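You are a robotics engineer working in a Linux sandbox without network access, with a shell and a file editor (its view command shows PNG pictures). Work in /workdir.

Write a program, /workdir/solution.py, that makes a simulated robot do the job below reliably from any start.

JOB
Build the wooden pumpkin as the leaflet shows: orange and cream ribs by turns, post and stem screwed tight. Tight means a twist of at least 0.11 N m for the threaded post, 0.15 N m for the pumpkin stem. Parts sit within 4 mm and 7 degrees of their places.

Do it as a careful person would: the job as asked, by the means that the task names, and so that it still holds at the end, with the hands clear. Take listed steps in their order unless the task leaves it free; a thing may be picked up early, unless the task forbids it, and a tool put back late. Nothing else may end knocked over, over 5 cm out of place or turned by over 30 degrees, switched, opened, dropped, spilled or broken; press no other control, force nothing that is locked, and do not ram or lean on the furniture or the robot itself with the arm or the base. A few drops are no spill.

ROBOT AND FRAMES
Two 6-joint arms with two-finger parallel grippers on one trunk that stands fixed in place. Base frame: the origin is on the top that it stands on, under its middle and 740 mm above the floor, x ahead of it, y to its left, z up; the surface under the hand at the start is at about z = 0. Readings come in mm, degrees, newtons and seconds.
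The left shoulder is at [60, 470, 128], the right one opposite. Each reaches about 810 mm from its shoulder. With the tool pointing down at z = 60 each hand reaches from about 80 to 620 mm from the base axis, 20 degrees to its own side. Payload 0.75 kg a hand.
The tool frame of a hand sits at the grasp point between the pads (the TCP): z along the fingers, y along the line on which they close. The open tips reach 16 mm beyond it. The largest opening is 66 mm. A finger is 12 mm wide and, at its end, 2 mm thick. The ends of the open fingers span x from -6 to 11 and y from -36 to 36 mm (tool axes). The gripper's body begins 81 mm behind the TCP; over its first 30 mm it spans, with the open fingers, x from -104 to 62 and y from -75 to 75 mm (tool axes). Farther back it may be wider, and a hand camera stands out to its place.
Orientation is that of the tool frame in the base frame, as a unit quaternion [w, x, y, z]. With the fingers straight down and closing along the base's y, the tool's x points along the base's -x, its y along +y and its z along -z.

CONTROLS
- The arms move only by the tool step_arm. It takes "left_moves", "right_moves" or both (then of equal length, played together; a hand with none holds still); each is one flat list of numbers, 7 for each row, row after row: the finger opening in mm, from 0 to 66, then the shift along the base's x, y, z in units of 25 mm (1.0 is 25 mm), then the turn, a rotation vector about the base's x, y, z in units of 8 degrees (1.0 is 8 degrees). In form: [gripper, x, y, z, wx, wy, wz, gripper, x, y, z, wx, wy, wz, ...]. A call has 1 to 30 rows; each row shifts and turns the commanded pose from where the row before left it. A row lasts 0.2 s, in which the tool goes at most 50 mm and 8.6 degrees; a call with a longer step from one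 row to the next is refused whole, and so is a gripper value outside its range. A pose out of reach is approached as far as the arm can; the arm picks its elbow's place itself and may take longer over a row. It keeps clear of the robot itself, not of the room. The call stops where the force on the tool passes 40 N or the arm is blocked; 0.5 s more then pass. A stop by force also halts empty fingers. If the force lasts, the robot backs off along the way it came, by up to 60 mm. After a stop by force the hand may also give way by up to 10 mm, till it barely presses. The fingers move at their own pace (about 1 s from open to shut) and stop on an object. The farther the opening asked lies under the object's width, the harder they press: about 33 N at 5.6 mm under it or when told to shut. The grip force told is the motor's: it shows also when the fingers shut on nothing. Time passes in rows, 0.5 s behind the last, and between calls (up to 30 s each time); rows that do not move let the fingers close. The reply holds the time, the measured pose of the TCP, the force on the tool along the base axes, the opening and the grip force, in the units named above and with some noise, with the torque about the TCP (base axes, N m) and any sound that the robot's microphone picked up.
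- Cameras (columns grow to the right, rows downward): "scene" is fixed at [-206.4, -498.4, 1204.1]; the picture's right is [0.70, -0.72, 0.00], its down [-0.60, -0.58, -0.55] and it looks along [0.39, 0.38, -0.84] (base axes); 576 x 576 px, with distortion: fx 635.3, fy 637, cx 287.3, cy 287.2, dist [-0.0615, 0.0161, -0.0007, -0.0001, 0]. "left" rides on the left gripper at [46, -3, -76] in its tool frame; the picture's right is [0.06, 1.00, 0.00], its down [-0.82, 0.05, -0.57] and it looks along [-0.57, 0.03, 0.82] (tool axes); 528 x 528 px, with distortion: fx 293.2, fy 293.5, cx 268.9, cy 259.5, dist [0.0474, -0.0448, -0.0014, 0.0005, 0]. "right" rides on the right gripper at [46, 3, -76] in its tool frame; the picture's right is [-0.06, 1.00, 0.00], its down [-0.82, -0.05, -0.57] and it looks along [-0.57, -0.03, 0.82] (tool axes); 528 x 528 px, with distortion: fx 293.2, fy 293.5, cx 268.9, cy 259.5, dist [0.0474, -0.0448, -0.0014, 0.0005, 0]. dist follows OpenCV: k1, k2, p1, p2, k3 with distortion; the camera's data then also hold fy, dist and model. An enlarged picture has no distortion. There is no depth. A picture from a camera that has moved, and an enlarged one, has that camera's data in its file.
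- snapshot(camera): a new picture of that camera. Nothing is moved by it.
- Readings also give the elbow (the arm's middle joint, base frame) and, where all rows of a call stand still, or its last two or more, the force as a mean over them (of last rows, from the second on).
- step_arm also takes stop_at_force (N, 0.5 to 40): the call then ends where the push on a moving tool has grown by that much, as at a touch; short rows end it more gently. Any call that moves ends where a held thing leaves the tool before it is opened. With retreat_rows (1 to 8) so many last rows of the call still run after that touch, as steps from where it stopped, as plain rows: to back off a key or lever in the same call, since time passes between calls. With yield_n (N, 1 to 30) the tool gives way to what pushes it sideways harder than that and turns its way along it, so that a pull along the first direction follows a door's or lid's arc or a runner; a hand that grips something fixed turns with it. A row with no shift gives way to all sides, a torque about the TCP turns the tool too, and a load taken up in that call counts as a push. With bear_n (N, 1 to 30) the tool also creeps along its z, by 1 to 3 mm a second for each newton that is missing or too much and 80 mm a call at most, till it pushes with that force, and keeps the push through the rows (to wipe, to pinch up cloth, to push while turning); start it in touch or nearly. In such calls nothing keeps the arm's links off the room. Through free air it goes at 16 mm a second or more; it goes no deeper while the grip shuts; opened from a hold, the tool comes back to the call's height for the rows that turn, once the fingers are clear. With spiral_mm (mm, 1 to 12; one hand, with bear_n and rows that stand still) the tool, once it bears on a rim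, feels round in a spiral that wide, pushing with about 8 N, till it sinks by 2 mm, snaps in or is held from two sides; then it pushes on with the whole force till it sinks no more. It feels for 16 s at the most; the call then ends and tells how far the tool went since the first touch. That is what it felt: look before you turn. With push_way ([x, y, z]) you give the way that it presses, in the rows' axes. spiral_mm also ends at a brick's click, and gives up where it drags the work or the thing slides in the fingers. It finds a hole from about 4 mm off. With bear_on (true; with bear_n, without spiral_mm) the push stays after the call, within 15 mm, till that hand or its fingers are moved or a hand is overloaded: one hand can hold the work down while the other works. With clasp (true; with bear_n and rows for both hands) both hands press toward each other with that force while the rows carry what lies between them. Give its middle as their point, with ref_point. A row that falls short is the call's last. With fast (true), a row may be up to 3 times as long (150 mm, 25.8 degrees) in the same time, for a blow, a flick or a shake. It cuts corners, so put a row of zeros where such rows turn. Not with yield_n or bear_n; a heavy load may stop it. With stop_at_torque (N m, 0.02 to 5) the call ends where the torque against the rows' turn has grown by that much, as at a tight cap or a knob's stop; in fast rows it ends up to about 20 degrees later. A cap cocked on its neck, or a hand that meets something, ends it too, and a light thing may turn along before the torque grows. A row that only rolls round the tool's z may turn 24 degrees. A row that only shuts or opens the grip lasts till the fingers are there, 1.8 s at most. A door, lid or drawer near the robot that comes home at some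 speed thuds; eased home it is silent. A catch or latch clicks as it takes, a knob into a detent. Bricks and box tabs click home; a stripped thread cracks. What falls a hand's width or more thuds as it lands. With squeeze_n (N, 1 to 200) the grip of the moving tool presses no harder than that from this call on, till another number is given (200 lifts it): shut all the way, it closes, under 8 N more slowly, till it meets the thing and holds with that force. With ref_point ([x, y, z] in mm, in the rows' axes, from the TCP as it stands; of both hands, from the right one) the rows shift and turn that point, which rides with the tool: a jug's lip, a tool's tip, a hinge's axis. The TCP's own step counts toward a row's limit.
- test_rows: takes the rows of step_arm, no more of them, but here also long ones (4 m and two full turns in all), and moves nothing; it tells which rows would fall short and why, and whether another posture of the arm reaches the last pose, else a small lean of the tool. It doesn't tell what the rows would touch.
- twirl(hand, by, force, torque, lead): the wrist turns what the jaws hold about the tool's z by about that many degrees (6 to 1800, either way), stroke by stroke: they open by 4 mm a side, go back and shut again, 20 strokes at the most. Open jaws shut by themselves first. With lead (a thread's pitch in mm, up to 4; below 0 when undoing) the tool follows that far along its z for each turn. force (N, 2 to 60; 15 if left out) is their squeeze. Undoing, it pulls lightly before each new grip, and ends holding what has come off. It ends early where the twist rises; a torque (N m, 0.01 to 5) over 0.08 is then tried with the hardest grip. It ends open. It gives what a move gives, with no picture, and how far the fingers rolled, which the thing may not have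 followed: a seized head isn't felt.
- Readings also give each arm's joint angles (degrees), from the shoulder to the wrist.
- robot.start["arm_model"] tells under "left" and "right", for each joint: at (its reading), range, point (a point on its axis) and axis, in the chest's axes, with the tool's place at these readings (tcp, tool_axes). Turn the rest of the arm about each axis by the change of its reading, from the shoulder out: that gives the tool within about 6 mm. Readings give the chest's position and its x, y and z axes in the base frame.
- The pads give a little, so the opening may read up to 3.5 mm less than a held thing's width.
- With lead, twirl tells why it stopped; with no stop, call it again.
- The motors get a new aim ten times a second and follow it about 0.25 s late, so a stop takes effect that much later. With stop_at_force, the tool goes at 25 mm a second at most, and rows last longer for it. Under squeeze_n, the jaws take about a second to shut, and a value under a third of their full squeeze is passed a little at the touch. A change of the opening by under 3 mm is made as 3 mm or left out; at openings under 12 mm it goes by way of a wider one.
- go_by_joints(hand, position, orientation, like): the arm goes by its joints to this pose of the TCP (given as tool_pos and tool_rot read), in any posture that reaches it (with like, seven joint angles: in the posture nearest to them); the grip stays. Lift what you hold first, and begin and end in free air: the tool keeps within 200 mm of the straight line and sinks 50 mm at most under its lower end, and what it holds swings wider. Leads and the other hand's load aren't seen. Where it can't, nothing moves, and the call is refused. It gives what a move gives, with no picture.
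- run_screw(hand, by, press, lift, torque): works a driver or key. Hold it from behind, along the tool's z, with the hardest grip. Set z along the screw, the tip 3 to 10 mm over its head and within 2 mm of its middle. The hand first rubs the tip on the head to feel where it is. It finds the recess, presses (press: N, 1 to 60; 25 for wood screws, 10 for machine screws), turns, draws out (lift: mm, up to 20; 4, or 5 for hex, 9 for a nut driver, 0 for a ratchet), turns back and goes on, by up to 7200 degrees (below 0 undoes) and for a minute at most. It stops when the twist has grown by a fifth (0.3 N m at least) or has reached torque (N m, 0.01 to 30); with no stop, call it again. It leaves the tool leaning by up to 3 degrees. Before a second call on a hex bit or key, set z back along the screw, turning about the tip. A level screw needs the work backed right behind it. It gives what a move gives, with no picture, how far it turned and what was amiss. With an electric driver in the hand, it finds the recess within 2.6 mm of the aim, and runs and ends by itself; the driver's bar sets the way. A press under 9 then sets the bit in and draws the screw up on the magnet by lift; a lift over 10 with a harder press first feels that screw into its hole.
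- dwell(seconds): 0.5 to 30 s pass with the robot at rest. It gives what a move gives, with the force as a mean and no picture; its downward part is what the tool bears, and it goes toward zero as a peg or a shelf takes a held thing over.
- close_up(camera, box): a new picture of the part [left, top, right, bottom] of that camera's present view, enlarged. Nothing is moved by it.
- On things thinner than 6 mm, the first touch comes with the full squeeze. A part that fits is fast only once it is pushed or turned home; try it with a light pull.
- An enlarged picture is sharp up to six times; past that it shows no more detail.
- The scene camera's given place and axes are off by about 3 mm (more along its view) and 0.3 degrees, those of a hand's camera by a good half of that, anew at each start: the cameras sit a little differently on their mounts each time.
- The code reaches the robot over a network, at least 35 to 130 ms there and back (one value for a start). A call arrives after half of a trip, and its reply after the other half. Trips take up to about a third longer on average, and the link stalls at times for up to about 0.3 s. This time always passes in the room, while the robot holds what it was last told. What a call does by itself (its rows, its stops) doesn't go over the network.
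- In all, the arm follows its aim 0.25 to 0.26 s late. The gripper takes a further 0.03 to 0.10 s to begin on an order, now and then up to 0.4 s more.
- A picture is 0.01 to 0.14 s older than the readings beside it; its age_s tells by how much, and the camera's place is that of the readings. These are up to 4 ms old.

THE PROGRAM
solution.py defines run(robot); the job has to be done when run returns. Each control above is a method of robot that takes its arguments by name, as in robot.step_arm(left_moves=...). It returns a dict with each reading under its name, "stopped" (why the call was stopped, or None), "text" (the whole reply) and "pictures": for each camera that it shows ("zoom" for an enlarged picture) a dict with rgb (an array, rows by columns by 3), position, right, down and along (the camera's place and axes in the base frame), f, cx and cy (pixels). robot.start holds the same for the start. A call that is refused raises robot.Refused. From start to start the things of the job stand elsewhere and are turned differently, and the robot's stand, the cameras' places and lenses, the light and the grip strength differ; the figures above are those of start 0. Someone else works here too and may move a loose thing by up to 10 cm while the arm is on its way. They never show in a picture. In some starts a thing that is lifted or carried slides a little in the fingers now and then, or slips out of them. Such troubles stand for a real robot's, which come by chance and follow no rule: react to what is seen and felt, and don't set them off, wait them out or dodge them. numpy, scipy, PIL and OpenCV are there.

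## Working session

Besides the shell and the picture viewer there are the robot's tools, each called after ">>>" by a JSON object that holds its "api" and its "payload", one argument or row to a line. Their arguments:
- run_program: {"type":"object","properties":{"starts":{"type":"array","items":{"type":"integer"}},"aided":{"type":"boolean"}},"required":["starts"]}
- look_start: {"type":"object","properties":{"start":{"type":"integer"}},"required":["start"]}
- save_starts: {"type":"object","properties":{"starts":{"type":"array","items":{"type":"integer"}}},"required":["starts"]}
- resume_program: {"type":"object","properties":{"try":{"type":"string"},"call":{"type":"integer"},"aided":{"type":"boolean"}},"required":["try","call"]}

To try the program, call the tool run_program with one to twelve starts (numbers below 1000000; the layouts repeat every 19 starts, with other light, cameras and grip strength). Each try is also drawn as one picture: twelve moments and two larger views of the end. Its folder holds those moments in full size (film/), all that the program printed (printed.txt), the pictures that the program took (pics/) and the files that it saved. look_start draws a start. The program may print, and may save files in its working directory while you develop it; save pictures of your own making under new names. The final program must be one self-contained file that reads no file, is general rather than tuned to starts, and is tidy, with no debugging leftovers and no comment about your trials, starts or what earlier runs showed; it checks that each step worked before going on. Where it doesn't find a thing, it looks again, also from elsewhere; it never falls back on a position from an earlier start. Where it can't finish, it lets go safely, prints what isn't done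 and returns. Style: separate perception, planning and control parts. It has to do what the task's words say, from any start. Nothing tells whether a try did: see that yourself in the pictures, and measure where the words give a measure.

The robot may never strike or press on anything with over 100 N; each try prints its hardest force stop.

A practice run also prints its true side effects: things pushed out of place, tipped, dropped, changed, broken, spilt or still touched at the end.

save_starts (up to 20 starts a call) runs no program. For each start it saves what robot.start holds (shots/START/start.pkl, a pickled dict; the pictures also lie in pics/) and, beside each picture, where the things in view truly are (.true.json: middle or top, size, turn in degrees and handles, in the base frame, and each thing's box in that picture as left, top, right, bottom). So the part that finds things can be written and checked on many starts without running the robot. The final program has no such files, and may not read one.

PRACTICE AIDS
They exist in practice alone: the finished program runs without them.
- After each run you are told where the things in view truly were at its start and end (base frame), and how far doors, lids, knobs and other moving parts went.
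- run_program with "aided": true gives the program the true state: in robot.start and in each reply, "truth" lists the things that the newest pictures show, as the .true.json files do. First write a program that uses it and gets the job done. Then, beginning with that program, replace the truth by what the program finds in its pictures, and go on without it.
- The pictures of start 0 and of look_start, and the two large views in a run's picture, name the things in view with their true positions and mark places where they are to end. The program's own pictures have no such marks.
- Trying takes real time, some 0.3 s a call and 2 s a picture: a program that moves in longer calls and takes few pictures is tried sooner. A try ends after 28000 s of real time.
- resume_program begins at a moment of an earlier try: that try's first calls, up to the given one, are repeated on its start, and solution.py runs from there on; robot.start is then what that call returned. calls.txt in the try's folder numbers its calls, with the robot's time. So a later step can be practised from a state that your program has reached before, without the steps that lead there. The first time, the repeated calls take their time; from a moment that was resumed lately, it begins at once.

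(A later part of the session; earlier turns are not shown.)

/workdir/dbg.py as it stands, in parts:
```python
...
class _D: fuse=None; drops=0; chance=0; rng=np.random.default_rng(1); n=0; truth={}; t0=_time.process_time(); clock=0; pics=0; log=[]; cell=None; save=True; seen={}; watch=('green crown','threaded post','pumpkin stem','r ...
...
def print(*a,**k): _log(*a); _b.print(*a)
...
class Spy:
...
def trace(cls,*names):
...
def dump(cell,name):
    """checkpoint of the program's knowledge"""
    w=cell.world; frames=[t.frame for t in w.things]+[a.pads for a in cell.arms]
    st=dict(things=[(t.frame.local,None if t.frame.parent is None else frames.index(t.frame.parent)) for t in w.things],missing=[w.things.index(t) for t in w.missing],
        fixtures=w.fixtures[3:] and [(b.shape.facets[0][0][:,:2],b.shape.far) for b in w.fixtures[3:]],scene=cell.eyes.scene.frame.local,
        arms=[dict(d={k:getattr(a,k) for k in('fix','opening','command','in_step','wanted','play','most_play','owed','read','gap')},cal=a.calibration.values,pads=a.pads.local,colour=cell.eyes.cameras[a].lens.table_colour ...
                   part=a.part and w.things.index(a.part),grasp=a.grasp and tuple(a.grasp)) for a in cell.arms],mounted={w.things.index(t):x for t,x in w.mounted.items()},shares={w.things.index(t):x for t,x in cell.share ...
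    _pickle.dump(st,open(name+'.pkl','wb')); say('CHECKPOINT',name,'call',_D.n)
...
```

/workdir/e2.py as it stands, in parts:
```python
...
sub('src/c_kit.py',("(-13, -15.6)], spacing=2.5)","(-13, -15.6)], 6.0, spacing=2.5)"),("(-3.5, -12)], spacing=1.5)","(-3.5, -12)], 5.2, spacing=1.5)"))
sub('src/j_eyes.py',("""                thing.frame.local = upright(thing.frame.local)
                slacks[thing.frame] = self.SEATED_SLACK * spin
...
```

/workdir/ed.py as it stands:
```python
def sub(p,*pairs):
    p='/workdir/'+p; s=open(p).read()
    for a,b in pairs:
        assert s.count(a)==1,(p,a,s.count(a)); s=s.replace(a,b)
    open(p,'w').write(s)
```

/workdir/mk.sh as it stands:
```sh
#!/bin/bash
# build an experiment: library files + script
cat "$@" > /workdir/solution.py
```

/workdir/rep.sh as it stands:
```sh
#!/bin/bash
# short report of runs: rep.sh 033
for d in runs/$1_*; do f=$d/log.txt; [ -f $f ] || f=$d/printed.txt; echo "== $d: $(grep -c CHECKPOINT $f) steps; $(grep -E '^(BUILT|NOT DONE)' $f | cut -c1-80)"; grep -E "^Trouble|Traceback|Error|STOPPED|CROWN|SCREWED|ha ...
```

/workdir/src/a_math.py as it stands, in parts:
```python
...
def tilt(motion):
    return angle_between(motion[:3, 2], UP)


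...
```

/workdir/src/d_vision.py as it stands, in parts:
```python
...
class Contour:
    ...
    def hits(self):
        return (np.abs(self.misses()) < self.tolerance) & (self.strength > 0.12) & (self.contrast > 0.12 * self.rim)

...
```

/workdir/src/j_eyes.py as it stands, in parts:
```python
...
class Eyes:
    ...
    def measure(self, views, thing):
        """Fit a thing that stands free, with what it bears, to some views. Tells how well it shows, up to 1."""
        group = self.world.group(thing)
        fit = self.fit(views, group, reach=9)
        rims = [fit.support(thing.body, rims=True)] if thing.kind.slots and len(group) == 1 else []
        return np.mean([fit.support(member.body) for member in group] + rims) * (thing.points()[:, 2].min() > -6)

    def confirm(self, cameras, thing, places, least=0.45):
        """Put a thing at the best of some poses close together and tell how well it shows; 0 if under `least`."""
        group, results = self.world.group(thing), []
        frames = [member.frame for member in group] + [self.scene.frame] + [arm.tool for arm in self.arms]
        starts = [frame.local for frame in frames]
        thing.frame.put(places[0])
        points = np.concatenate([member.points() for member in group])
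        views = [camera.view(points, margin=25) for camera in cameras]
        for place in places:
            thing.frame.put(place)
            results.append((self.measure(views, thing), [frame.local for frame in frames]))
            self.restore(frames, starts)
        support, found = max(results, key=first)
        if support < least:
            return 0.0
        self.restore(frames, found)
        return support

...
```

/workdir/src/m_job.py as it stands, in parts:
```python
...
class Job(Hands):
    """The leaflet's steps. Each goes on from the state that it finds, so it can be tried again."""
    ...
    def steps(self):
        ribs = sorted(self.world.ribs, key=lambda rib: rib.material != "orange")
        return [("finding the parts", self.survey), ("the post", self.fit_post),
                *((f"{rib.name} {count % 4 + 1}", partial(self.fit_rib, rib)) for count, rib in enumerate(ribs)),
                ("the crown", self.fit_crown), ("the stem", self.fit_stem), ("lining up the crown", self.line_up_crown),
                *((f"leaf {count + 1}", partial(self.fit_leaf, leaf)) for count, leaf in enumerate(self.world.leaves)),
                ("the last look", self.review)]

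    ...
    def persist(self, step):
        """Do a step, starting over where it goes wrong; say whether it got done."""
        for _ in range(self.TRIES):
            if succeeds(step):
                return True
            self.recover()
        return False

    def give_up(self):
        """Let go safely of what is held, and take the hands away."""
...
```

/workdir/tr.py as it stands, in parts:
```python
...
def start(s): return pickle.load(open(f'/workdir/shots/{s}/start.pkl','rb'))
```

```bash
cd /workdir && ./rep.sh 043; for s in 16 2 3; do grep -E "  rims" runs/043_start$s/log.txt | cut -c23-150 | awk 'NR%2==0' | head -40 | awk '{k=$3} {if(k!=p||NR>14)print; p=k}' | head -20; done
```

```text
== runs/043_start16: 16 steps; BUILT
[271] SCREWED post 0.218
Trouble: the stem is not where it was.
[881] SPOT right stem askew [ 269. -229.   23.] 1 true ([277.0, -226.0, 22.0], 0, [0.0, 44.0])
[943] CROWN 3.4 true 4.0
[1104] SCREWED stem 0.222
[1107] CROWN 2.0 true 2.0
== runs/043_start2: 16 steps; BUILT
[299] SCREWED post 0.219
[907] CROWN 3.0 true 4.0
[1063] SCREWED stem 0.252
[1066] CROWN 2.1 true 3.0
== runs/043_start3: 16 steps; BUILT
[299] SCREWED post 0.182
[908] CROWN 2.8 true 3.0
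[1128] SCREWED stem 0.218
[1131] CROWN -7.0 true -7.0
[1131] swivel crown
[1147] CROWN -0.7 true -1.0
 rims f0007_2 base 576:[0.35 0.41 0.95] 0.89
 rims f0011_8 crown 576:[0.87 1.1  1.24] 0.92
 rims f0018_25 base 528:[0.32 0.46 0.62] 0.81
 rims f0036_41 base 528:[0.44 0.56 0.69] 0.94
 rims f0039_43 base 528:[0.44 0.54 0.64] 0.96
 rims f0042_45 base 528:[0.58 0.76 1.07] 0.96
 rims f0044_47 base 528:[0.58 0.77 1.04] 0.95
 rims f0048_49 base 576:[0.35 0.4  0.95] 0.86
 rims f0798_123 crown 528:[0.93 1.19 1.34] 0.91
 rims f0860_129 crown 576:[0.67 0.89 1.03] 528:[0.75 0.84 0.98] 528:[0.8  0.95 1.16] 0.96
  rims f1107_165 crown 576:[0.82 0.95 1.05] 528:[0.6  0.86 1.23] 0.86
 rims f0012_8 crown 576:[0. 0. 0.] 0.04
 rims f0015_12 base 528:[0.38 0.49 0.74] 0.86
 rims f0045_36 base 576:[0.   0.47 0.88] 0.72
 rims f0050_41 crown 576:[0.79 0.89 1.06] 0.92
 rims f0784_114 crown 528:[0.52 0.58 1.14] 0.88
 rims f0907_127 crown 576:[0.85 1.   1.19] 528:[0.   0.52 0.8 ] 528:[0.16 0.27 0.56] 0.73
 rims f0012_8 crown 576:[0.   0.01 0.52] 0.28
 rims f0014_12 base 528:[0.39 0.49 0.72] 0.87
 rims f0041_36 base 576:[0.31 0.46 0.79] 0.85
 rims f0046_41 crown 576:[0.7  0.86 0.99] 0.9
 rims f0799_117 crown 528:[0.55 0.68 0.85] 0.92
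 rims f0908_129 crown 576:[0.77 0.92 1.1 ] 528:[0.83 0.91 1.15] 528:[0.51 0.67 0.79] 0.87
  rims f1147_144 crown 576:[0.86 0.91 1.06] 528:[0.47 0.63 0.76] 0.89
```

```bash
cd /workdir && sed -i 's/self.contrast > 0.12 \* self.rim/self.contrast > 0.15 * self.rim/' src/d_vision.py; grep -n "stem" runs/043_start16/log.txt | cut -c1-200 | sed -n 1,60p
```

```text
4:[  0     0s cpu   0]       TRUE pumpkin stem (277, -226, 22, 116, 0)
14:[ 10     9s cpu  12]   fit f0010_5 stem:0.38 | stem[ 0.  -0.1 -0.7  4.8  0.   0. ]
15:[ 10     9s cpu  12]   fit f0010_6 stem:0.45 | stem[ 0.   1.  -0.3  1.6 -0.  -0. ]
16:[ 10     9s cpu  12]    confirm ['scene'] stem 0.0  [0. 0. 0.] 0
43:[ 16    29s cpu  13]   fit f0016_20 stem:0.93 | stem[-0.  -0.1 -1.9  1.2 -0.  -0. ]
44:[ 16    29s cpu  13]   fit f0016_21 stem:0.93 | stem[  0.3  -1.6   0.   -0.   -0.  -14.8]
45:[ 16    29s cpu  13]   fit f0016_22 stem:0.47 | stem[0.  0.3 6.3 2.  0.  0. ]
46:[ 16    29s cpu  13]   fit f0016_23 stem:0.46 | stem[ 0.  -0.6  6.2 -6.3  0.   0. ]
47:[ 16    29s cpu  13]    confirm ['scene'] stem 0.93  [ 262.55 -240.07   12.7 ] 96
48:[ 16    29s cpu  13]    SPOT scene stem  [ 273. -221.   10.] 96 true ([277.0, -226.0, 22.0], 0, [0.0, 44.0])
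493:[860  1019s cpu  54]    ROUTE stem [('right', 10.9, [7.0, 0.0, 14.0], 105), ('left', 0.9, [0.0, 0.0, 25.0], 20)]
494:[860  1019s cpu  54] pick stem
495:[862  1024s cpu  55]   fit f0862_130 stem:0.40 | stem[-0.   1.2 -0.5  2.2  0.   0. ] right[ 0.3 -0.2  1.2  0.  -0.1 -0. ]
496:[862  1024s cpu  55]   fit f0862_131 stem:0.39 | stem[-0.   1.3 -0.5  2.2  0.   0. ] right[ 0.4 -0.1  1.2  0.  -0.1 -0. ]
497:[864  1030s cpu  55]   fit f0864_132 stem:0.23 | stem[ 0.   0.8 -2.6 -5.  -0.   0. ]
498:[864  1030s cpu  55]   fit f0864_133 stem:0.22 | stem[ 0.   0.9 -3.  -5.  -0.   0. ]
499:[864  1030s cpu  55] TROUBLE in pick : the stem is not where it was
500:Trouble: the stem is not where it was.
509:[875  1052s cpu  56]   fit f0875_136 stem:0.93 | stem[-0.  -0.2 -2.2  1.3  0.  -0. ]
510:[875  1052s cpu  56]   fit f0875_137 stem:0.93 | stem[-0.  -1.7  0.  -0.  -0.   5.1]
511:[875  1052s cpu  56]   fit f0875_138 stem:0.44 | stem[0.  0.5 6.6 2.2 0.  0. ]
512:[875  1052s cpu  56]   fit f0875_139 stem:0.47 | stem[ 0.  -0.6  6.4 -6.3  0.   0. ]
513:[875  1052s cpu  56]    confirm ['scene'] stem 0.93  [ 267.81 -230.21    0.  ] 0
514:[875  1052s cpu  56]    SPOT scene stem  [ 268. -230.   22.] 0 true ([277.0, -226.0, 22.0], 0, [0.0, 44.0])
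515:[878  1056s cpu  56]   fit f0878_140 stem:0.70 | stem[ 1.   1.1  0.  -0.   0.  -8.2] right[ 0.   0.   0.7  0.2 -0.6  0. ]
516:[878  1056s cpu  56]    confirm ['right'] stem 0.7  [ 269.22 -228.75    0.  ] 0
517:[881  1056s cpu  60]   fit f0881_141 stem:0.81/0.93 | stem[-3.8 -0.8 -0.1 -0.2 16.4  0. ] cam[ 0.  -0.   0.8  0.1  0.  -0. ]
518:[881  1056s cpu  60]   fit f0881_142 stem:0.77/0.93 | stem[ -2.3  -2.8  -0.9 -11.4  10.9   0. ] cam[ 0.  -0.   0.7  0.   0.  -0. ]
519:[881  1056s cpu  60]   fit f0881_143 stem:0.75/0.93 | stem[  3.8  -0.2  -0.4  -3.7 -15.1   0. ] cam[ 0.  -0.   0.7  0.   0.  -0. ]
520:[881  1056s cpu  60]   fit f0881_144 stem:0.81/0.93 | stem[-3.2 -2.2 -1.1 -7.5 14.5 -0. ] cam[ 0.  -0.   0.7  0.   0.  -0. ]
521:[881  1056s cpu  60]   fit f0881_145 stem:0.72/0.93 | stem[ 0.4  3.9 -0.4 16.5 -3.6  0. ] cam[ 0.  -0.   0.7  0.   0.  -0. ]
522:[881  1056s cpu  60]   fit f0881_146 stem:0.80/0.93 | stem[  3.7   0.7  -0.4   1.4 -17.1  -0. ] cam[ 0.  -0.   0.7  0.   0.  -0. ]
523:[881  1056s cpu  60]   fit f0881_147 stem:0.77/0.93 | stem[ -0.4  -4.3   1.1 -14.8   3.4   0. ] cam[ 0.  -0.1  0.8  0.1  0.  -0. ]
524:[881  1056s cpu  60]   fit f0881_148 stem:0.75/0.93 | stem[  3.4   0.8  -1.8  -0.3 -17.   -0. ]
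525:[881  1056s cpu  60]    confirm ['right', 'scene'] stem 0.94 askew [ 269.71 -229.05    0.71] 1
526:[881  1056s cpu  60]    SPOT right stem askew [ 269. -229.   23.] 1 true ([277.0, -226.0, 22.0], 0, [0.0, 44.0])
527:[881  1056s cpu  60]    ROUTE stem [('right', 0.9, [0.0, 0.0, 25.0], 10)]
528:[881  1056s cpu  60] pick stem
529:[884  1063s cpu  60]   fit f0884_149 stem:0.81/0.93 | stem[-2.4  0.8  1.3 -0.1  0.6  0. ]
530:[888  1070s cpu  60]   fit f0888_150 stem:0.76/0.89 | stem[-0.2  0.3  0.9 -0.6 -0.1  0. ] cam[-0.  -0.   0.8  0.  -0.   0. ]
531:[893  1076s cpu  60]       TRUE pumpkin stem (278, -226, 22, 115, 0)
533:[894  1077s cpu  60]       TRUE pumpkin stem (278, -226, 25, 115, 1)
534:[895  1078s cpu  60]       TRUE pumpkin stem (276, -226, 26, 115, 2)
535:[896  1079s cpu  60]       TRUE pumpkin stem (277, -226, 31, 115, 1)
536:[897  1080s cpu  60]       TRUE pumpkin stem (277, -226, 33, 115, 1)
537:[898  1080s cpu  60]       TRUE pumpkin stem (278, -227, 35, 115, 1)
538:[899  1082s cpu  60]       TRUE pumpkin stem (278, -227, 37, 115, 2)
539:[900  1083s cpu  60]       TRUE pumpkin stem (278, -226, 48, 116, 1)
541:[901  1089s cpu  61]       TRUE pumpkin stem (280, -58, 209, 162, 1)
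542:[905  1094s cpu  61]   fit f0905_151 stem:0.00/0.85/0.81 base:0.33/0.00/0.78 rib:0.00/0.00/0.86 rib:0.86/0.44/0.69 rib:0.78/0.84/0.11 rib:0.68/0.00/0.89 rib:0.00/0.33/0.89 rib:0.69/0.00/0.00 rib:0
544:[906  1096s cpu  61]       TRUE pumpkin stem (278, -59, 209, 163, 1)
545:[907  1097s cpu  61]       TRUE pumpkin stem (278, -58, 214, 163, 0)
546:[912  1099s cpu  62]   fit f0912_152 stem:0.00/0.85/0.84 base:0.33/0.00/0.80 rib:0.00/0.00/0.84 rib:0.89/0.53/0.67 rib:0.71/0.84/0.33 rib:0.76/0.00/0.90 rib:0.00/0.56/0.85 rib:0.68/0.00/0.00 rib:0
548:[913  1101s cpu  62]       TRUE pumpkin stem (278, -58, 209, 163, 0)
549:[914  1102s cpu  62]       TRUE pumpkin stem (278, -58, 201, 163, 0)
550:[920  1104s cpu  62]   fit f0920_153 stem:0.00/0.85/0.82 base:0.33/0.00/0.79 rib:0.00/0.00/0.84 rib:0.90/0.47/0.66 rib:0.73/0.79/0.00 rib:0.76/0.00/0.90 rib:0.00/0.00/0.87 rib:0.69/0.00/0.00 rib:0
552:[923  1108s cpu  62]       TRUE pumpkin stem (279, -57, 199, 163, 0)
553:[924  1109s cpu  62]       TRUE pumpkin stem (278, -58, 195, 163, 0)
554:[925  1110s cpu  62]       TRUE pumpkin stem (278, -58, 193, 163, 0)
555:[926  1111s cpu  62]       TRUE pumpkin stem (278, -58, 191, 163, 0)
```

```bash
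cd /workdir && python3 - <<'E'
from ed import sub
sub('src/j_eyes.py',("results.append((self.measure(views, thing), [frame.local for frame in frames]))",
 "results.append((self.measure(views, thing) - tilt(place) / 3000, [frame.local for frame in frames]))"))
E
for f in runs/0[34]*/log.txt; do grep -n "held thing left" $f | while IFS=: read n rest; do echo "== $f"; sed -n "1,${n}p" $f | grep -E "pick |hover|took|hand_over" | tail -3 | cut -c1-90; sed -n "${n}p" $f | cut -c1-110;  sed -n "$n,\$p" $f | grep -E "SPOT|CHECKPOINT" | head -3 | cut -c1-160; done; done; cat src/i_control.py | sed -n 1,233p
```

```text
== runs/040_start10/log.txt
[864  1046s cpu  59] hover left post
[927  1110s cpu  63] pick stem
[939  1127s cpu  64]    took 21.2 25.1
[940  1128s cpu  64] STOPPED step_arm stopped in row 2 (right hand): the held thing left the tool; the command
== runs/040_start10/log.txt
[864  1046s cpu  59] hover left post
[927  1110s cpu  63] pick stem
[939  1127s cpu  64]    took 21.2 25.1
[940  1128s cpu  64] NOTE step_arm stopped in row 2 (right hand) : the held thing left the tool; the commanded
# =====================================================================================
# Control
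# =====================================================================================

class Trouble(Exception):
    """A step did not work."""


class Stop(Trouble):
    """The robot has ended a move early."""


class Arm:
    """Moves one arm. Poses and postures are true ones; the joints' play is taken up ahead of each move."""
    USUAL_PLAY = np.array([0.25, 0.5, 0.3, 0.05, 0.05, 0.2])
    SAG = np.array([0, 0.14, 0.13, 0.5, 0.5, 0])
    SHIFTS = np.mgrid[-1:1.01:0.2, -1:1.01:0.2, -1:1.01:0.2].reshape(3, -1).T
    ROWS, ROW_MM, ROW_DEGREES = 30, 34.0, 7.0

    def __init__(self, robot, side):
        self.robot, self.side, start = robot, side, robot.start
        self.nominal = Chain(start["arm_model"][side], np.array(start["chest position"]))
        mount = inverse(self._read_pose(start)) @ picture_pose(start["pictures"][side])
        self.calibration = Calibration(self.nominal, mount)
        self.chain, self.tool, self.fix = self.calibration.chain, Frame(np.eye(4)), np.eye(4)
        self.pads, self.eye = Frame(np.eye(4), self.tool), Frame(np.eye(4), self.tool)
        self.part = self.grasp = None
        self.opening, self.most_play = OPEN, self.USUAL_PLAY
        self._note(start)
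        self._rebase()

    def _read_pose(self, reply):
        w, x, y, z = reply[f"{self.side}_tool_rot"]
        return pose(Rotation.from_quat([x, y, z, w]).as_matrix(), reply[f"{self.side}_tool_pos"])

    def _note(self, reply):
        self.gap, self.force = reply[f"{self.side}_opening"], np.array(reply[f"{self.side}_ft_force"])
        self.read = self.nominal.solve(self._read_pose(reply))
        self.refresh()

    def _rebase(self):
        """Guess the robot's command, which was set anew, from the readings."""
        self.command, self.in_step = self.read - self.SAG * self.chain.loads(self.read), False
        self.wanted, self.play, self.owed = self.read, np.zeros(6), np.zeros(6)

    def fall_in_step(self):
        """Make the guessed command the robot's own, so that single joints can be moved alone. Needs free air."""
        if not self.in_step:
            self._rebase()
            tool = self.nominal.tool(self.command)
            try:
                self._note(self.robot.go_by_joints(
                    hand=self.side, position=tool[:3, 3].tolist(), like=np.insert(self.command, 2, 0).tolist(),
                    orientation=np.roll(Rotation.from_matrix(tool[:3, :3]).as_quat(), 1).tolist()))
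                self.in_step = True
            except self.robot.Refused:
                pass

    def refresh(self):
        self.joints = self.calibration.true(self.read)
        self.tool.local, self.eye.local = self.fix @ self.chain.tool(self.joints), self.calibration.mount

    def keep_fit(self):
        """Keep what a fit has found of the tool's pose, for the moves nearby."""
        self.fix = self.tool.local @ inverse(self.chain.tool(self.joints))

    def balls(self):
        balls = arm_balls(self.chain, self.joints, self.gap)
        return placed(balls, self.fix)

    def follow(self, path, room=None, pace=1.0):
        """Go through a dense row of postures, slowly at its ends and where there is little room."""
        tools = self.chain.tool(path)
        turns = Rotation.from_matrix(tools[1:, :3, :3] @ np.swapaxes(tools[:-1, :3, :3], 1, 2)).magnitude() / DEG
        steps = np.maximum(length(np.diff(tools[:, :3, 3], axis=0)), turns * self.ROW_MM / self.ROW_DEGREES) + 1e-6
        gone = np.cumsum(steps) - steps / 2
        speeds = np.minimum(pace * self.ROW_MM, 4 + 0.6 * np.minimum(gone, steps.sum() - gone))
        if room is not None:
            speeds = np.minimum(speeds, np.maximum(6, 1.1 * minimum_filter1d(room, 15)[1:]))
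        times = np.r_[0, np.cumsum(steps / speeds)]
        moments = np.linspace(0, times[-1], int(times[-1]) + 2)[1:]
        postures = self.calibration.read(np.array([np.interp(moments, times, joint) for joint in path.T]).T)
        self.ease()
        for group in np.array_split(postures, 1 + len(postures) // (self.ROWS - 1)):
            self._play([self._row(posture) for posture in group] + [self._row(group[-1])])

    def _row(self, wanted):
        play = np.clip(self.play + 6 * (wanted - self.wanted), -self.most_play, self.most_play)
        command = self.command + wanted - self.wanted + play - self.play
        self.wanted, self.play = wanted, play
        return self._row_to(command)

    def _row_to(self, command):
        before, after = self.nominal.tool([self.command, command])
        self.command = command
        spin = Rotation.from_matrix(after[:3, :3] @ before[:3, :3].T).as_rotvec() / DEG
        return [self.opening, *(after[:3, 3] - before[:3, 3]) / 25, *spin / 8]

    def _play(self, rows):
        try:
            reply = self.robot.step_arm(**{f"{self.side}_moves": [float(value) for row in rows for value in row]})
        except self.robot.Refused as refusal:
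            self._rebase()
            raise Trouble(f"the {self.side} arm refused a move: {refusal}") from None
        self._note(reply)
        short = any("out of reach" in key for key in reply)
        if reply["stopped"] or short:
            self._rebase()
        if self.part and not self.holding():
            raise Trouble(f"the {self.part.name} slipped out of the {self.side} hand")
        if reply["stopped"] or short:
            raise Stop(f"the {self.side} arm stopped: {reply['stopped'] or 'out of reach'}")
        return reply

    def holding(self):
        return self.gap > self.grasp.width - max(3.5, 0.3 * self.grasp.width)

    def grip(self, opening):
        if opening != self.opening:
            self.opening = opening
            self._play([[opening, 0, 0, 0, 0, 0, 0]])

    def take(self, part, grasp):
        """Shut the fingers on a part, which rides on the hand from then on."""
        self.grip(0.0)
        self.grasp = grasp
        if not self.holding() or self.gap > grasp.width + 3:
            self.grip(opening_for(grasp))
            raise Trouble(f"the {self.side} hand missed the {part.name}")
        self.part, self.pads.local = part, np.eye(4)
        part.frame.parent, part.frame.local = self.pads, inverse(grasp.place)

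    def let_go(self):
        self.part = None
        self.grip(opening_for(self.grasp))

    def in_hand(self):
        """The pose of the held part in the tool frame."""
        return self.pads.local @ self.part.frame.local

    def held_grasp(self):
        return self.grasp._replace(place=inverse(self.in_hand()))

    def slide(self, place, pace=0.4):
        """Take the tool straight to a pose."""
        path = straight(self.chain, self.chain.tool(self.joints), inverse(self.fix) @ place)
        if self.chain.room(path).min() < min(self.chain.room(path[0]), -2.5) or np.abs(np.diff(path, axis=0)).max() > 20:
            raise Trouble(f"the {self.side} arm can't go straight there")
        self.follow(path, pace=pace)

    def _joint_slopes(self):
        """How far the commanded joints turn for each mm that the command shifts."""
        start = self.nominal.tool(self.command)
        return self.nominal.solve(np.array([shift(*way) @ start for way in np.eye(3)])) - self.command

    def _point_slopes(self, point):
        """How far a point of the tool goes for each degree of each joint."""
        links = self.chain.links(self.joints)
        return np.cross(self.chain.axes(links), carry(links[5], point) - links[:, :3, 3]) * DEG

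    def _shift_command(self, by):
        self.command = self.nominal.solve(shift(*by) @ self.nominal.tool(self.command))
        self._play([[self.opening, *by / 25, 0, 0, 0], [self.opening] + [0] * 6])
        self.wanted = self.read

    def creep(self, step, point=(0, 0, 0), free=False):
        """Shift a point of the tool by a few mm, by that shift of the command which gets it there despite the play.

        What a blocked tool fails to do is owed, and makes it press. In `free` air the step tells how large the play is.
        """
        joint_slopes, point_slopes, by = self._joint_slopes(), self._point_slopes(point), np.array(step, float)
        for span in (10, 2):
            shifts = by + span * self.SHIFTS
            strains = self.play + shifts @ joint_slopes
            moves = strains - np.clip(strains, -self.most_play, self.most_play)
            best = np.argmin(length(moves @ point_slopes - step) ** 2 + 0.004 * length(shifts - step) ** 2)
            by = shifts[best]
        before, swing = self.read, (strains[best] - moves[best] - self.play) / self.most_play
        self.play = strains[best] - moves[best]
        self._shift_command(by)
        short = moves[best] - (self.read - before)
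        blocked = not free and (self.read - before) @ point_slopes @ step < 0.5 * length(step) ** 2
        self.owed = (self.owed + short) * blocked
        if free:
            self.play = self.play / self.most_play
            self.most_play = np.clip(self.most_play + 0.5 * short * swing / (swing ** 2 + 2), 0.03, 1.0)
            self.play = self.play * self.most_play

    def overtravel(self):
        """How many mm lower the tool would be if nothing held it up."""
        return -self.owed @ self._point_slopes((0, 0, 0))[:, 2]

    def touch_down(self, most=6.0):
        """Go on along the fingers till their tips rest lightly on something."""
        for _ in range(int(most / 1.5)):
            self.creep(1.5 * self.tool.world()[:3, 2])
            if self.overtravel() > 2:
                break
        self.ease()

    def ease(self):
        """Take most of the pressure off."""
        by, strain = -0.5 * self.owed @ self._point_slopes((0, 0, 0)), self.play + self.owed
        self.owed, self.wanted = np.zeros(6), self.read
        if length(by) > 1.5:
            self.play = np.clip(strain + by @ self._joint_slopes(), -self.most_play, self.most_play)
            self._shift_command(by)

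    def roll(self, to, step=20.0):
        """Turn the last joint alone to an angle. Gives the torque that it then bears, friction included."""
        count = int(abs(to - self.command[5]) / step) + 1
        commands = [np.r_[self.command[:5], angle] for angle in np.linspace(self.command[5], to, count + 1)[1:]]
        reply = self._play([[self.opening, 0, 0, 0, *self._row_to(command)[4:]] for command in commands])
        return -self.tool.world()[:3, 2] @ reply[f"{self.side}_ft_torque"]

    def glide(self, goal, point=(0, 0, 0), within=0.6, stride=3.0, free=True):
        """Take a point of the tool to a goal nearby, in small steps that keep to the straight line."""
        start = carry(self.tool.world(), point)
        count = int(length(goal - start) / stride) + 1
        for part in [*np.arange(1, count) / count, *np.ones(6)]:
            miss = start + part * (goal - start) - carry(self.tool.world(), point)
            if part == 1 and length(miss * [1, 1, 0.5]) < within:
                return
            self.creep(miss * min(1, 1.5 * stride / length(miss)), point, free)

    def settle(self, place, point=(0, 0, 0), within=0.6):
        """Bring the tool to a pose nearby, most precisely at one of its points."""
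        off = to_twist(inverse(self.tool.world()) @ place)
        if length(off[3:]) > 1.3 or length(off[:3]) > 12:
            self.slide(place, pace=0.25)
        self.glide(carry(place, point), point, within, stride=6.0)
```

```bash
cd /workdir && grep -lE "slipped out|held thing left" runs/*/printed.txt runs/*/log.txt 2>/dev/null; for f in $(grep -lE "slipped out|held thing left" runs/*/printed.txt); do echo "== $f"; grep -E -B4 -A1 "slipped out|held thing left" $f | grep -v " fit " | cut -c1-150 | head -8; done 2>/dev/null | head -80; ls -d runs/03[3-9]* runs/04* | wc -l
```

```text
runs/015_start1/printed.txt
runs/027_start1/printed.txt
runs/028_start1/printed.txt
runs/033_start0/printed.txt
runs/033_start10/printed.txt
runs/033_start4/printed.txt
runs/033_start7/printed.txt
runs/040_start10/printed.txt
runs/040_start10/log.txt
== runs/015_start1/printed.txt
[ 16   220s cpu   0] fwd 0.3 [247.6, -18.5, 127.5] 18.6 25.6 [-4.4, -11.4, -1.8] [0.23, 0.23, 0.15] [([250.0, -19.0, 19.0], -89.0, 0.0), ([249.0, -19.
[ 18   224s cpu   0] fwd 155.6 [244.2, -19.0, 127.2] 19.0 26.4 [-7.0, -13.4, -1.8] [0.06, -0.14, 0.12] [([245.0, -20.0, 19.0], -93.0, 0.0), ([246.0, -
[ 21   229s cpu   0] back -153.5 [246.8, -15.2, 124.2] 32.0 0.1 [4.7, 13.2, 1.3] [-0.05, -0.09, -0.15] [([245.0, -20.0, 19.0], -93.0, 0.0), ([245.0, -
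[ 25   237s cpu   0] fwd -0.1 [238.9, -16.9, 130.1] 13.2 26.3 [-10.2, -19.6, -5.0] [0.2, 0.34, 0.2] [([245.0, -1.0, 19.0], -101.0, 0.0), ([245.0, -1.0
[ 26   241s cpu   0] STOPPED step_arm stopped in row 13 (right hand): the held thing left the tool; the commanded pose is now the measured one
[ 26   241s cpu   0] NOTE step_arm stopped in row 13 (right hand) : the held thing left the tool; the commanded pose is now the measured one
[ 27   241s cpu   0] fwd 98.6 [232.1, -10.4, 129.8] 0.0 20.4 [3.8, 11.9, 2.9] [-0.06, 0.07, -0.01] [([257.0, -11.0, 19.0], -95.0, 0.0), ([257.0, -11.0
== runs/027_start1/printed.txt
[1028  1242s cpu  69]    at [  0.7    0.99   2.07   2.1    0.7  -60.73]
[1041  1258s cpu  69]    free [0.12 0.12 0.15 0.1  0.15 0.13 0.13 0.14 0.14 0.14 0.16 0.16 0.14 0.13 0.18 0.33]
[1046  1260s cpu  70]    at [  0.03   0.16   1.41  -0.57   0.71 -60.72]
[1056  1272s cpu  70] STOPPED step_arm stopped in row 2 (right hand): the held thing left the tool; the commanded pose is now the measured one
[1056  1272s cpu  70] NOTE step_arm stopped in row 2 (right hand) : the held thing left the tool; the commanded pose is now the measured one
Traceback (most recent call last):
--
  File "solution.py", line 1303, in roll
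== runs/028_start1/printed.txt
[354  1537s cpu   6] 87 0.2 0.195 21.8 [249.31 -26.37 187.51] [2.3 8.1 4. ]
[356  1540s cpu   6] 91 0.26 0.233 21.6 [248.5  -26.37 187.4 ] [-1.3  1.1  1. ]
[358  1542s cpu   6] 95 0.28 0.265 21.6 [247.91 -25.86 187.61] [-0.9  3.   0. ]
[360  1544s cpu   6] 99 0.14 0.099 19.6 [246.61 -24.35 187.9 ] [-3.7 -3.7 -0.3]
[362  1546s cpu   6] STOPPED step_arm stopped in row 1 (right hand): the held thing left the tool; the commanded pose is now the measured one
[362  1546s cpu   6] NOTE step_arm stopped in row 1 (right hand) : the held thing left the tool; the commanded pose is now the measured one
Traceback (most recent call last):
--
== runs/033_start0/printed.txt
Trouble: the crown does not go in.
[1373  1672s cpu  82] recover
[1373  1672s cpu  82] withdraw left
[1373  1672s cpu  82] withdraw right
[1378  1691s cpu  83] STOPPED step_arm stopped in row 18 (right hand): the held thing left the tool; the commanded pose is now the measured one
[1378  1691s cpu  83] NOTE step_arm heard : thud
[1378  1691s cpu  83] NOTE step_arm stopped in row 18 (right hand) : the held thing left the tool; the commanded pose is now the measured one
Trouble: the crown slipped out of the right hand.
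== runs/033_start10/printed.txt
[1079  1319s cpu  74]    gauge [ 0.23  0.61 -9.25] [-0.64  1.17  0.01] sup 0.81
[1098  1342s cpu  74]    stroke 0.059 friction 0.117 calls 17 gap 22.3
[1102  1347s cpu  75]    gauge [ 0.37  0.59 -9.34] [-2.44  1.86  0.03] sup 0.80
[1124  1371s cpu  75] STOPPED step_arm stopped in row 1 (right hand): the held thing left the tool; the commanded pose is now the measured one
[1124  1371s cpu  75] NOTE step_arm stopped in row 1 (right hand) : the held thing left the tool; the commanded pose is now the measured one
[1124  1371s cpu  75] TROUBLE in screw_down : the right arm stopped: stopped in row 1 (right hand): the held thing left the tool; the commanded pose i
[1124  1371s cpu  75] TROUBLE in screw_down : the right arm stopped: stopped in row 1 (right hand): the held thing left the tool; the commanded pose i
Trouble: the right arm stopped: stopped in row 1 (right hand): the held thing left the tool; the commanded pose is now the measured one.
== runs/033_start4/printed.txt
[ 62   140s cpu  22]    took 18.4 24.8
[ 69   147s cpu  22] hover left base
[ 69   147s cpu  22] hover left base
[ 70   151s cpu  23] STOPPED step_arm stopped in row 11 (left hand): the held thing left the tool; the commanded pose is now the measured one
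[ 70   151s cpu  23] NOTE step_arm stopped in row 11 (left hand) : the held thing left the tool; the commanded pose is now the measured one
[ 70   151s cpu  23] TROUBLE in hover : the post slipped out of the left hand
[ 70   151s cpu  23] TROUBLE in hover : the post slipped out of the left hand
Trouble: the post slipped out of the left hand.
== runs/033_start7/printed.txt
[1613  1956s cpu 110]    gauge [  1.68   1.82 -12.99] [-0.36  1.24 -0.01] sup 0.84
[1623  1967s cpu 110] STOPPED step_arm stopped in row 3 (right hand): the held thing left the tool; the commanded pose is now the measured one
[1623  1967s cpu 110] NOTE step_arm stopped in row 3 (right hand) : the held thing left the tool; the commanded pose is now the measured one
[1623  1967s cpu 110] TROUBLE in screw_down : the right arm stopped: stopped in row 3 (right hand): the held thing left the tool; the commanded pose i
[1623  1967s cpu 110] TROUBLE in screw_down : the right arm stopped: stopped in row 3 (right hand): the held thing left the tool; the commanded pose i
Trouble: the right arm stopped: stopped in row 3 (right hand): the held thing left the tool; the commanded pose is now the measured one.
[1623  1967s cpu 110] recover
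--
== runs/040_start10/printed.txt
Trouble: the stem slipped out of the right hand.
Trouble: the right hand has no room to hold the stem.
36
```

```bash
cd /workdir && cat > x14.py <<'E'
trace(Hands,'hand_over','swivel','withdraw')
trace(Job,'recover','take_stock')
def run(robot):
    job=Job(Spy(robot)); steps=job.steps(); _D.save=False
    _D.chance=0.3; _D.rng=np.random.default_rng(int(abs(robot.start['right_ft_force'][1])*1000+abs(robot.start['left_tool_pos'][0])*10+abs(robot.start['left_tool_pos'][1])*77))
    try:
        while steps and job.persist(steps[0][1]):
            dump(job,"s%02d"%(16-len(steps))); steps.pop(0); _D.save=True
        if steps: job.give_up(); print("NOT DONE: "+", ".join(n for n,_ in steps))
        else: print("BUILT")
    except Exception: print(_tb.format_exc()[-1200:])
    print(job.doubts)
E
./mk.sh src/[a-y]_*.py dbg.py x14.py
```

```text
(no output)
```

>>> {"api": "run_program", "payload": {
  "starts": [5,6,8,9],
  "aided": true
}}

```text
start 5: the program ran to its end; ended at 2201 s after 1922 calls; force stops 0; side effects: none; picture: runs/044_start5/film.png
truly, at the start (base frame, mm): round pumpkin base middle [212.0, -77.0, 19.0], turned -94.0 degrees; orange rib middle [431.0, 369.0, 78.0], turned 160.0 degrees; cream rib middle [401.0, 286.0, 78.0], turned 160.0 degrees; orange rib middle [416.0, 328.0, 78.0], turned 160.0 degrees; cream rib middle [517.0, -250.0, 78.0], turned 165.0 degrees; orange rib middle [528.0, -207.0, 78.0], turned 165.0 degrees; cream rib middle [386.0, 245.0, 78.0], turned 160.0 degrees; orange rib middle [506.0, -292.0, 78.0], turned 165.0 degrees; cream rib middle [495.0, -335.0, 78.0], turned 165.0 degrees; green crown middle [195.0, 122.0, 11.0], turned -92.0 degrees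; wooden leaf middle [273.0, -322.0, 43.0], turned 149.0 degrees; wooden leaf middle [250.0, -360.0, 43.0], turned 149.0 degrees; threaded post middle [365.0, 206.0, 81.0], turned 70.0 degrees; pumpkin stem middle [229.0, -223.0, 22.0], turned 116.0 degrees; long rib rack middle [395.0, 289.0, 11.0], turned -110.0 degrees; short rib rack middle [505.0, -269.0, 11.0], turned -105.0 degrees
truly, at the end (base frame, mm): round pumpkin base middle [208.0, -81.0, 19.0], turned -94.0 degrees; orange rib middle [213.0, -18.0, 80.0], turned 86.0 degrees; cream rib middle [161.0, -123.0, 80.0], turned -139.0 degrees; orange rib middle [204.0, -144.0, 80.0], turned -94.0 degrees; cream rib middle [250.0, -129.0, 80.0], turned -49.0 degrees; orange rib middle [272.0, -83.0, 80.0], turned -4.0 degrees; cream rib middle [256.0, -40.0, 80.0], turned 41.0 degrees; orange rib middle [145.0, -77.0, 80.0], turned 176.0 degrees; cream rib middle [167.0, -34.0, 80.0], turned 131.0 degrees; green crown middle [626.0, -360.0, 11.0], turned -179.0 degrees; wooden leaf middle [273.0, -322.0, 43.0], turned 149.0 degrees; wooden leaf middle [250.0, -360.0, 43.0], turned 149.0 degrees; threaded post middle [208.0, -81.0, 99.0], turned -154.0 degrees; pumpkin stem middle [229.0, -223.0, 22.0], turned 116.0 degrees; leaf pane middle [280.0, -939.0, 66.0], turned 0.0 degrees; leaf pane middle [280.0, -987.0, 66.0], turned 0.0 degrees
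Trouble: the left hand has no room to hold the orange rib.
Trouble: the right arm can't go straight there.
Trouble: the right arm can't go straight there.
Trouble: the right arm can't go straight there.
Trouble: the right arm can't go straight there.
Trouble: the cream rib slipped out of the right hand.
Trouble: the crown is not where it was.
Trouble: the crown slipped out of the right hand.
Trouble: the crown does not go in.
Trouble: the crown does not go in.
Trouble: the crown does not go in.
Trouble: the crown does not go in.
Trouble: the crown does not go in.
NOT DONE: the crown, the stem, lining up the crown, leaf 1, leaf 2, the last look
[]

start 6: the program ran to its end; ended at 1145 s after 929 calls; force stops 0; side effects: none; picture: runs/044_start6/film.png
truly, at the start (base frame, mm): round pumpkin base middle [229.0, -83.0, 19.0], turned -93.0 degrees; orange rib middle [371.0, 407.0, 78.0], turned -157.0 degrees; cream rib middle [406.0, 326.0, 78.0], turned -157.0 degrees; orange rib middle [389.0, 367.0, 78.0], turned -157.0 degrees; cream rib middle [441.0, -277.0, 78.0], turned -141.0 degrees; orange rib middle [414.0, -243.0, 78.0], turned -141.0 degrees; cream rib middle [424.0, 286.0, 78.0], turned -157.0 degrees; orange rib middle [469.0, -311.0, 78.0], turned -141.0 degrees; cream rib middle [497.0, -345.0, 78.0], turned -141.0 degrees; green crown middle [233.0, 145.0, 11.0], turned -88.0 degrees; wooden leaf middle [214.0, -294.0, 43.0], turned -149.0 degrees; wooden leaf middle [236.0, -332.0, 43.0], turned -149.0 degrees; threaded post middle [435.0, 243.0, 81.0], turned 113.0 degrees; pumpkin stem middle [245.0, -214.0, 22.0], turned 88.0 degrees; long rib rack middle [400.0, 324.0, 11.0], turned -67.0 degrees; leaf block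 middle [245.0, -301.0, 11.0], turned -59.0 degrees
truly, at the end (base frame, mm): round pumpkin base middle [229.0, -82.0, 19.0], turned -93.0 degrees; orange rib middle [277.0, -40.0, 80.0], turned 42.0 degrees; cream rib middle [409.0, 302.0, 89.0], turned -157.0 degrees; orange rib middle [187.0, -35.0, 80.0], turned 132.0 degrees; cream rib middle [440.0, -278.0, 78.0], turned -141.0 degrees; orange rib middle [272.0, -129.0, 80.0], turned -48.0 degrees; cream rib middle [425.0, 284.0, 78.0], turned -157.0 degrees; orange rib middle [183.0, -126.0, 80.0], turned -138.0 degrees; cream rib middle [496.0, -346.0, 78.0], turned -141.0 degrees; green crown middle [233.0, 145.0, 11.0], turned -88.0 degrees; wooden leaf middle [214.0, -294.0, 43.0], turned -149.0 degrees; wooden leaf middle [236.0, -332.0, 43.0], turned -149.0 degrees; threaded post middle [229.0, -82.0, 99.0], turned -106.0 degrees; pumpkin stem middle [245.0, -214.0, 22.0], turned 88.0 degrees; turkey wing middle [267.0, 820.0, 27.0], turned -180.0 degrees; long rib rack middle [400.0, 324.0, 11.0], turned -67.0 degrees
Trouble: the orange rib slipped out of the left hand.
Trouble: the left arm can't go straight there.
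Trouble: the orange rib slipped out of the right hand.
Trouble: the cream rib slipped out of the left hand.
Trouble: the cream rib is not where it was.
Trouble: the cream rib is not where it was.
Trouble: the cream rib is not where it was.
Trouble: no hand can take the cream rib to its place.
Trouble: no hand can take the cream rib to its place.
Trouble: no hand can take the cream rib to its place.
NOT DONE: cream rib 1, cream rib 2, cream rib 3, cream rib 4, the crown, the stem, lining up the crown, leaf 1, leaf 2, the last look
[]

start 8: the program ran to its end; ended at 1012 s after 828 calls; force stops 0; side effects: none; picture: runs/044_start8/film.png
truly, at the start (base frame, mm): round pumpkin base middle [234.0, -21.0, 19.0], turned -101.0 degrees; orange rib middle [495.0, 357.0, 78.0], turned 141.0 degrees; cream rib middle [439.0, 289.0, 78.0], turned 141.0 degrees; orange rib middle [467.0, 323.0, 78.0], turned 141.0 degrees; cream rib middle [458.0, -331.0, 78.0], turned 152.0 degrees; orange rib middle [479.0, -292.0, 78.0], turned 152.0 degrees; cream rib middle [411.0, 255.0, 78.0], turned 141.0 degrees; orange rib middle [437.0, -370.0, 78.0], turned 152.0 degrees; cream rib middle [417.0, -409.0, 78.0], turned 152.0 degrees; green crown middle [257.0, 188.0, 11.0], turned -102.0 degrees; wooden leaf middle [217.0, -286.0, 43.0], turned -165.0 degrees; wooden leaf middle [229.0, -328.0, 43.0], turned -165.0 degrees; threaded post middle [378.0, 225.0, 81.0], turned 51.0 degrees; pumpkin stem middle [228.0, -178.0, 22.0], turned 64.0 degrees; short rib rack middle [442.0, -347.0, 11.0], turned -118.0 degrees; leaf block middle [245.0, -301.0, 11.0], turned -75.0 degrees
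truly, at the end (base frame, mm): round pumpkin base middle [234.0, -21.0, 19.0], turned -101.0 degrees; orange rib middle [198.0, 31.0, 80.0], turned 124.0 degrees; cream rib middle [246.0, 41.0, 80.0], turned 79.0 degrees; orange rib middle [181.0, -57.0, 80.0], turned -146.0 degrees; cream rib middle [457.0, -331.0, 78.0], turned 152.0 degrees; orange rib middle [286.0, 14.0, 80.0], turned 34.0 degrees; cream rib middle [183.0, 93.0, 3.0], turned 101.0 degrees; orange rib middle [269.0, -74.0, 80.0], turned -56.0 degrees; cream rib middle [416.0, -409.0, 78.0], turned 152.0 degrees; green crown middle [257.0, 188.0, 11.0], turned -102.0 degrees; wooden leaf middle [217.0, -286.0, 43.0], turned -165.0 degrees; wooden leaf middle [229.0, -328.0, 43.0], turned -165.0 degrees; threaded post middle [234.0, -21.0, 99.0], turned -176.0 degrees; pumpkin stem middle [228.0, -178.0, 22.0], turned 64.0 degrees; leaf pane middle [280.0, -939.0, 66.0], turned 0.0 degrees; leaf pane middle [280.0, -987.0, 66.0], turned 0.0 degrees
Trouble: the post slipped out of the left hand.
Trouble: the left arm stopped: SABOTAGE orange rib at [192.  38.  40.].
Trouble: the orange rib slipped out of the left hand.
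Trouble: the cream rib slipped out of the left hand.
Trouble: the left arm can't go straight there.
Trouble: no hand can take the cream rib to its place.
Trouble: no hand can take the cream rib to its place.
Trouble: no hand can take the cream rib to its place.
Trouble: no hand can take the cream rib to its place.
Trouble: no hand can take the cream rib to its place.
Trouble: no hand can take the cream rib to its place.
NOT DONE: cream rib 2, cream rib 3, cream rib 4, the crown, the stem, lining up the crown, leaf 1, leaf 2, the last look
[]

start 9: the program ran to its end; ended at 528 s after 418 calls; force stops 0; side effects: none; picture: runs/044_start9/film.png
truly, at the start (base frame, mm): round pumpkin base middle [243.0, -28.0, 19.0], turned -93.0 degrees; orange rib middle [444.0, 391.0, 78.0], turned -157.0 degrees; cream rib middle [477.0, 310.0, 78.0], turned -157.0 degrees; orange rib middle [461.0, 350.0, 78.0], turned -157.0 degrees; cream rib middle [483.0, -374.0, 78.0], turned 165.0 degrees; orange rib middle [494.0, -332.0, 78.0], turned 165.0 degrees; cream rib middle [494.0, 269.0, 78.0], turned -157.0 degrees; orange rib middle [471.0, -416.0, 78.0], turned 165.0 degrees; cream rib middle [460.0, -459.0, 78.0], turned 165.0 degrees; green crown middle [280.0, 140.0, 11.0], turned -65.0 degrees; wooden leaf middle [284.0, -327.0, 43.0], turned 143.0 degrees; wooden leaf middle [258.0, -362.0, 43.0], turned 143.0 degrees; threaded post middle [505.0, 226.0, 81.0], turned 113.0 degrees; pumpkin stem middle [196.0, -245.0, 22.0], turned 99.0 degrees; long rib rack middle [471.0, 307.0, 11.0], turned -67.0 degrees; leaf block middle [289.0, -358.0, 11.0], turned -127.0 degrees
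truly, at the end (base frame, mm): round pumpkin base middle [243.0, -28.0, 19.0], turned -93.0 degrees; orange rib middle [246.0, 35.0, 80.0], turned 87.0 degrees; cream rib middle [477.0, 310.0, 78.0], turned -157.0 degrees; orange rib middle [228.0, 152.0, 51.0], turned 35.0 degrees; cream rib middle [483.0, -374.0, 78.0], turned 165.0 degrees; orange rib middle [494.0, -332.0, 78.0], turned 165.0 degrees; cream rib middle [494.0, 269.0, 78.0], turned -157.0 degrees; orange rib middle [471.0, -416.0, 78.0], turned 165.0 degrees; cream rib middle [460.0, -459.0, 78.0], turned 165.0 degrees; green crown middle [279.0, 139.0, 11.0], turned -65.0 degrees; wooden leaf middle [284.0, -327.0, 43.0], turned 143.0 degrees; wooden leaf middle [258.0, -362.0, 43.0], turned 143.0 degrees; threaded post middle [243.0, -28.0, 99.0], turned -123.0 degrees; pumpkin stem middle [196.0, -245.0, 22.0], turned 99.0 degrees; leaf block middle [289.0, -358.0, 11.0], turned -127.0 degrees; short rib rack middle [471.0, -394.0, 11.0], turned -105.0 degrees
Trouble: the orange rib slipped out of the left hand.
Trouble: the left arm can't go straight there.
Trouble: no hand can take the orange rib to its place.
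Trouble: no hand can take the orange rib to its place.
Trouble: no hand can take the orange rib to its place.
Trouble: no hand can take the orange rib to its place.
Trouble: no hand can take the orange rib to its place.
Trouble: no hand can take the orange rib to its place.
NOT DONE: orange rib 2, orange rib 3, orange rib 4, cream rib 1, cream rib 2, cream rib 3, cream rib 4, the crown, the stem, lining up the crown, leaf 1, leaf 2, the last look
[]
```

```bash
cd /workdir && cat > ev.sh <<'E'
#!/bin/bash
# events of a run: ev.sh 044_start5 [from-line-pattern]
grep -E "^Trouble|Traceback|Error|STOPPED|SPOT|ROUTE|CHECKPOINT|TROUBLE|hand_over|NOTE.*heard" runs/$1/log.txt | grep -v "^Trouble" | sed -E 's/ +[0-9]+s cpu +[0-9]+\] +/] /' | awk -v a=${2:-50} -v b=${3:-99999} '{n=$0; gsub(/^\[ */,"",n); n=n+0; if(n>=a && n<=b) print}' | cut -c1-${W:-175}
E
chmod +x ev.sh; ./ev.sh 044_start5 290
```

```text
[314] CHECKPOINT s01 call 314
[314] ROUTE orange rib [('left', 7.8, [-28.0, 0.0, 116.0], 30)]
[316] TROUBLE in pick : the left hand has no room to hold the orange rib
[326] ROUTE orange rib [('left', 2.2, [9.0, 0.0, 108.0], 20)]
[394] CHECKPOINT s02 call 394
[394] ROUTE orange rib [('left', 7.6, [-28.0, 0.0, 116.0], 30)]
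[460] CHECKPOINT s03 call 460
[460] ROUTE orange rib [('right', 1.1, [-8.0, 0.0, 117.0], 10)]
[533] CHECKPOINT s04 call 533
[533] ROUTE orange rib [('right', 3.5, [-8.0, 0.0, 117.0], 20)]
[537] TROUBLE in pick : the right arm can't go straight there
[546] ROUTE orange rib [('right', 3.5, [-8.0, 0.0, 117.0], 20)]
[551] TROUBLE in pick : the right arm can't go straight there
[559] ROUTE orange rib [('right', 3.5, [-8.0, 0.0, 117.0], 20)]
[564] TROUBLE in pick : the right arm can't go straight there
[572] ROUTE orange rib [('right', 3.5, [-8.0, 0.0, 117.0], 20)]
[577] TROUBLE in pick : the right arm can't go straight there
[585] ROUTE orange rib [('right', 3.5, [-8.0, 0.0, 117.0], 20)]
[638] CHECKPOINT s05 call 638
[638] ROUTE cream rib [('left', 9.3, [-8.0, 0.0, 117.0], 30)]
[704] CHECKPOINT s06 call 704
[704] ROUTE cream rib [('left', 1.1, [-8.0, 0.0, 117.0], 20)]
[756] CHECKPOINT s07 call 756
[756] ROUTE cream rib [('right', 0.6, [-8.0, 0.0, 117.0], 10)]
[792] STOPPED step_arm SABOTAGE cream rib at [ 258. -131.   55.]
[792] TROUBLE in hover : the cream rib slipped out of the right hand
[825] SPOT right cream rib askew [ 253. -126.   83.] 0 true ([253.0, -125.0, 80.0], 0, [8.0, 152.0])
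[825] ROUTE cream rib [('right', 0.8, [-8.0, 0.0, 117.0], 10)]
[884] CHECKPOINT s08 call 884
[884] ROUTE cream rib [('right', 3.7, [-8.0, 0.0, 117.0], 20)]
[951] CHECKPOINT s09 call 951
[951] ROUTE crown [('left', 6.9, [1.0, 2.0, 21.0], 15)]
[955] TROUBLE in pick : the crown is not where it was
[966] SPOT scene crown  [200. 215.  10.] 0 true ([200.0, 218.0, 11.0], 0, [0.0, 21.0])
[972] SPOT left crown  [198. 220.  10.] 180 true ([200.0, 218.0, 11.0], 0, [0.0, 21.0])
[972] ROUTE crown [('left', 8.6, [-0.0, 0.0, 5.0], 180), ('right', 2.3, [1.0, -2.0, 21.0], 15)]
[993] hand_over crown
[1045] STOPPED step_arm SABOTAGE crown at [211. -79. 172.]
[1073] SPOT right crown askew [212. -79. 162.] 0 true ([212.0, -77.0, 161.0], 180, [151.0, 172.0])
[1073] ROUTE crown [('right', 2.8, [2.0, 1.0, 21.0], 15)]
[1254] ROUTE crown [('right', 3.1, [2.0, 1.0, 21.0], 14)]
[1431] ROUTE crown [('right', 3.1, [2.0, 1.0, 20.0], 13)]
[1580] ROUTE crown [('right', 3.8, [1.0, 0.0, 19.0], 11)]
[1736] ROUTE crown [('right', 4.4, [1.0, 0.0, 19.0], 9)]
```

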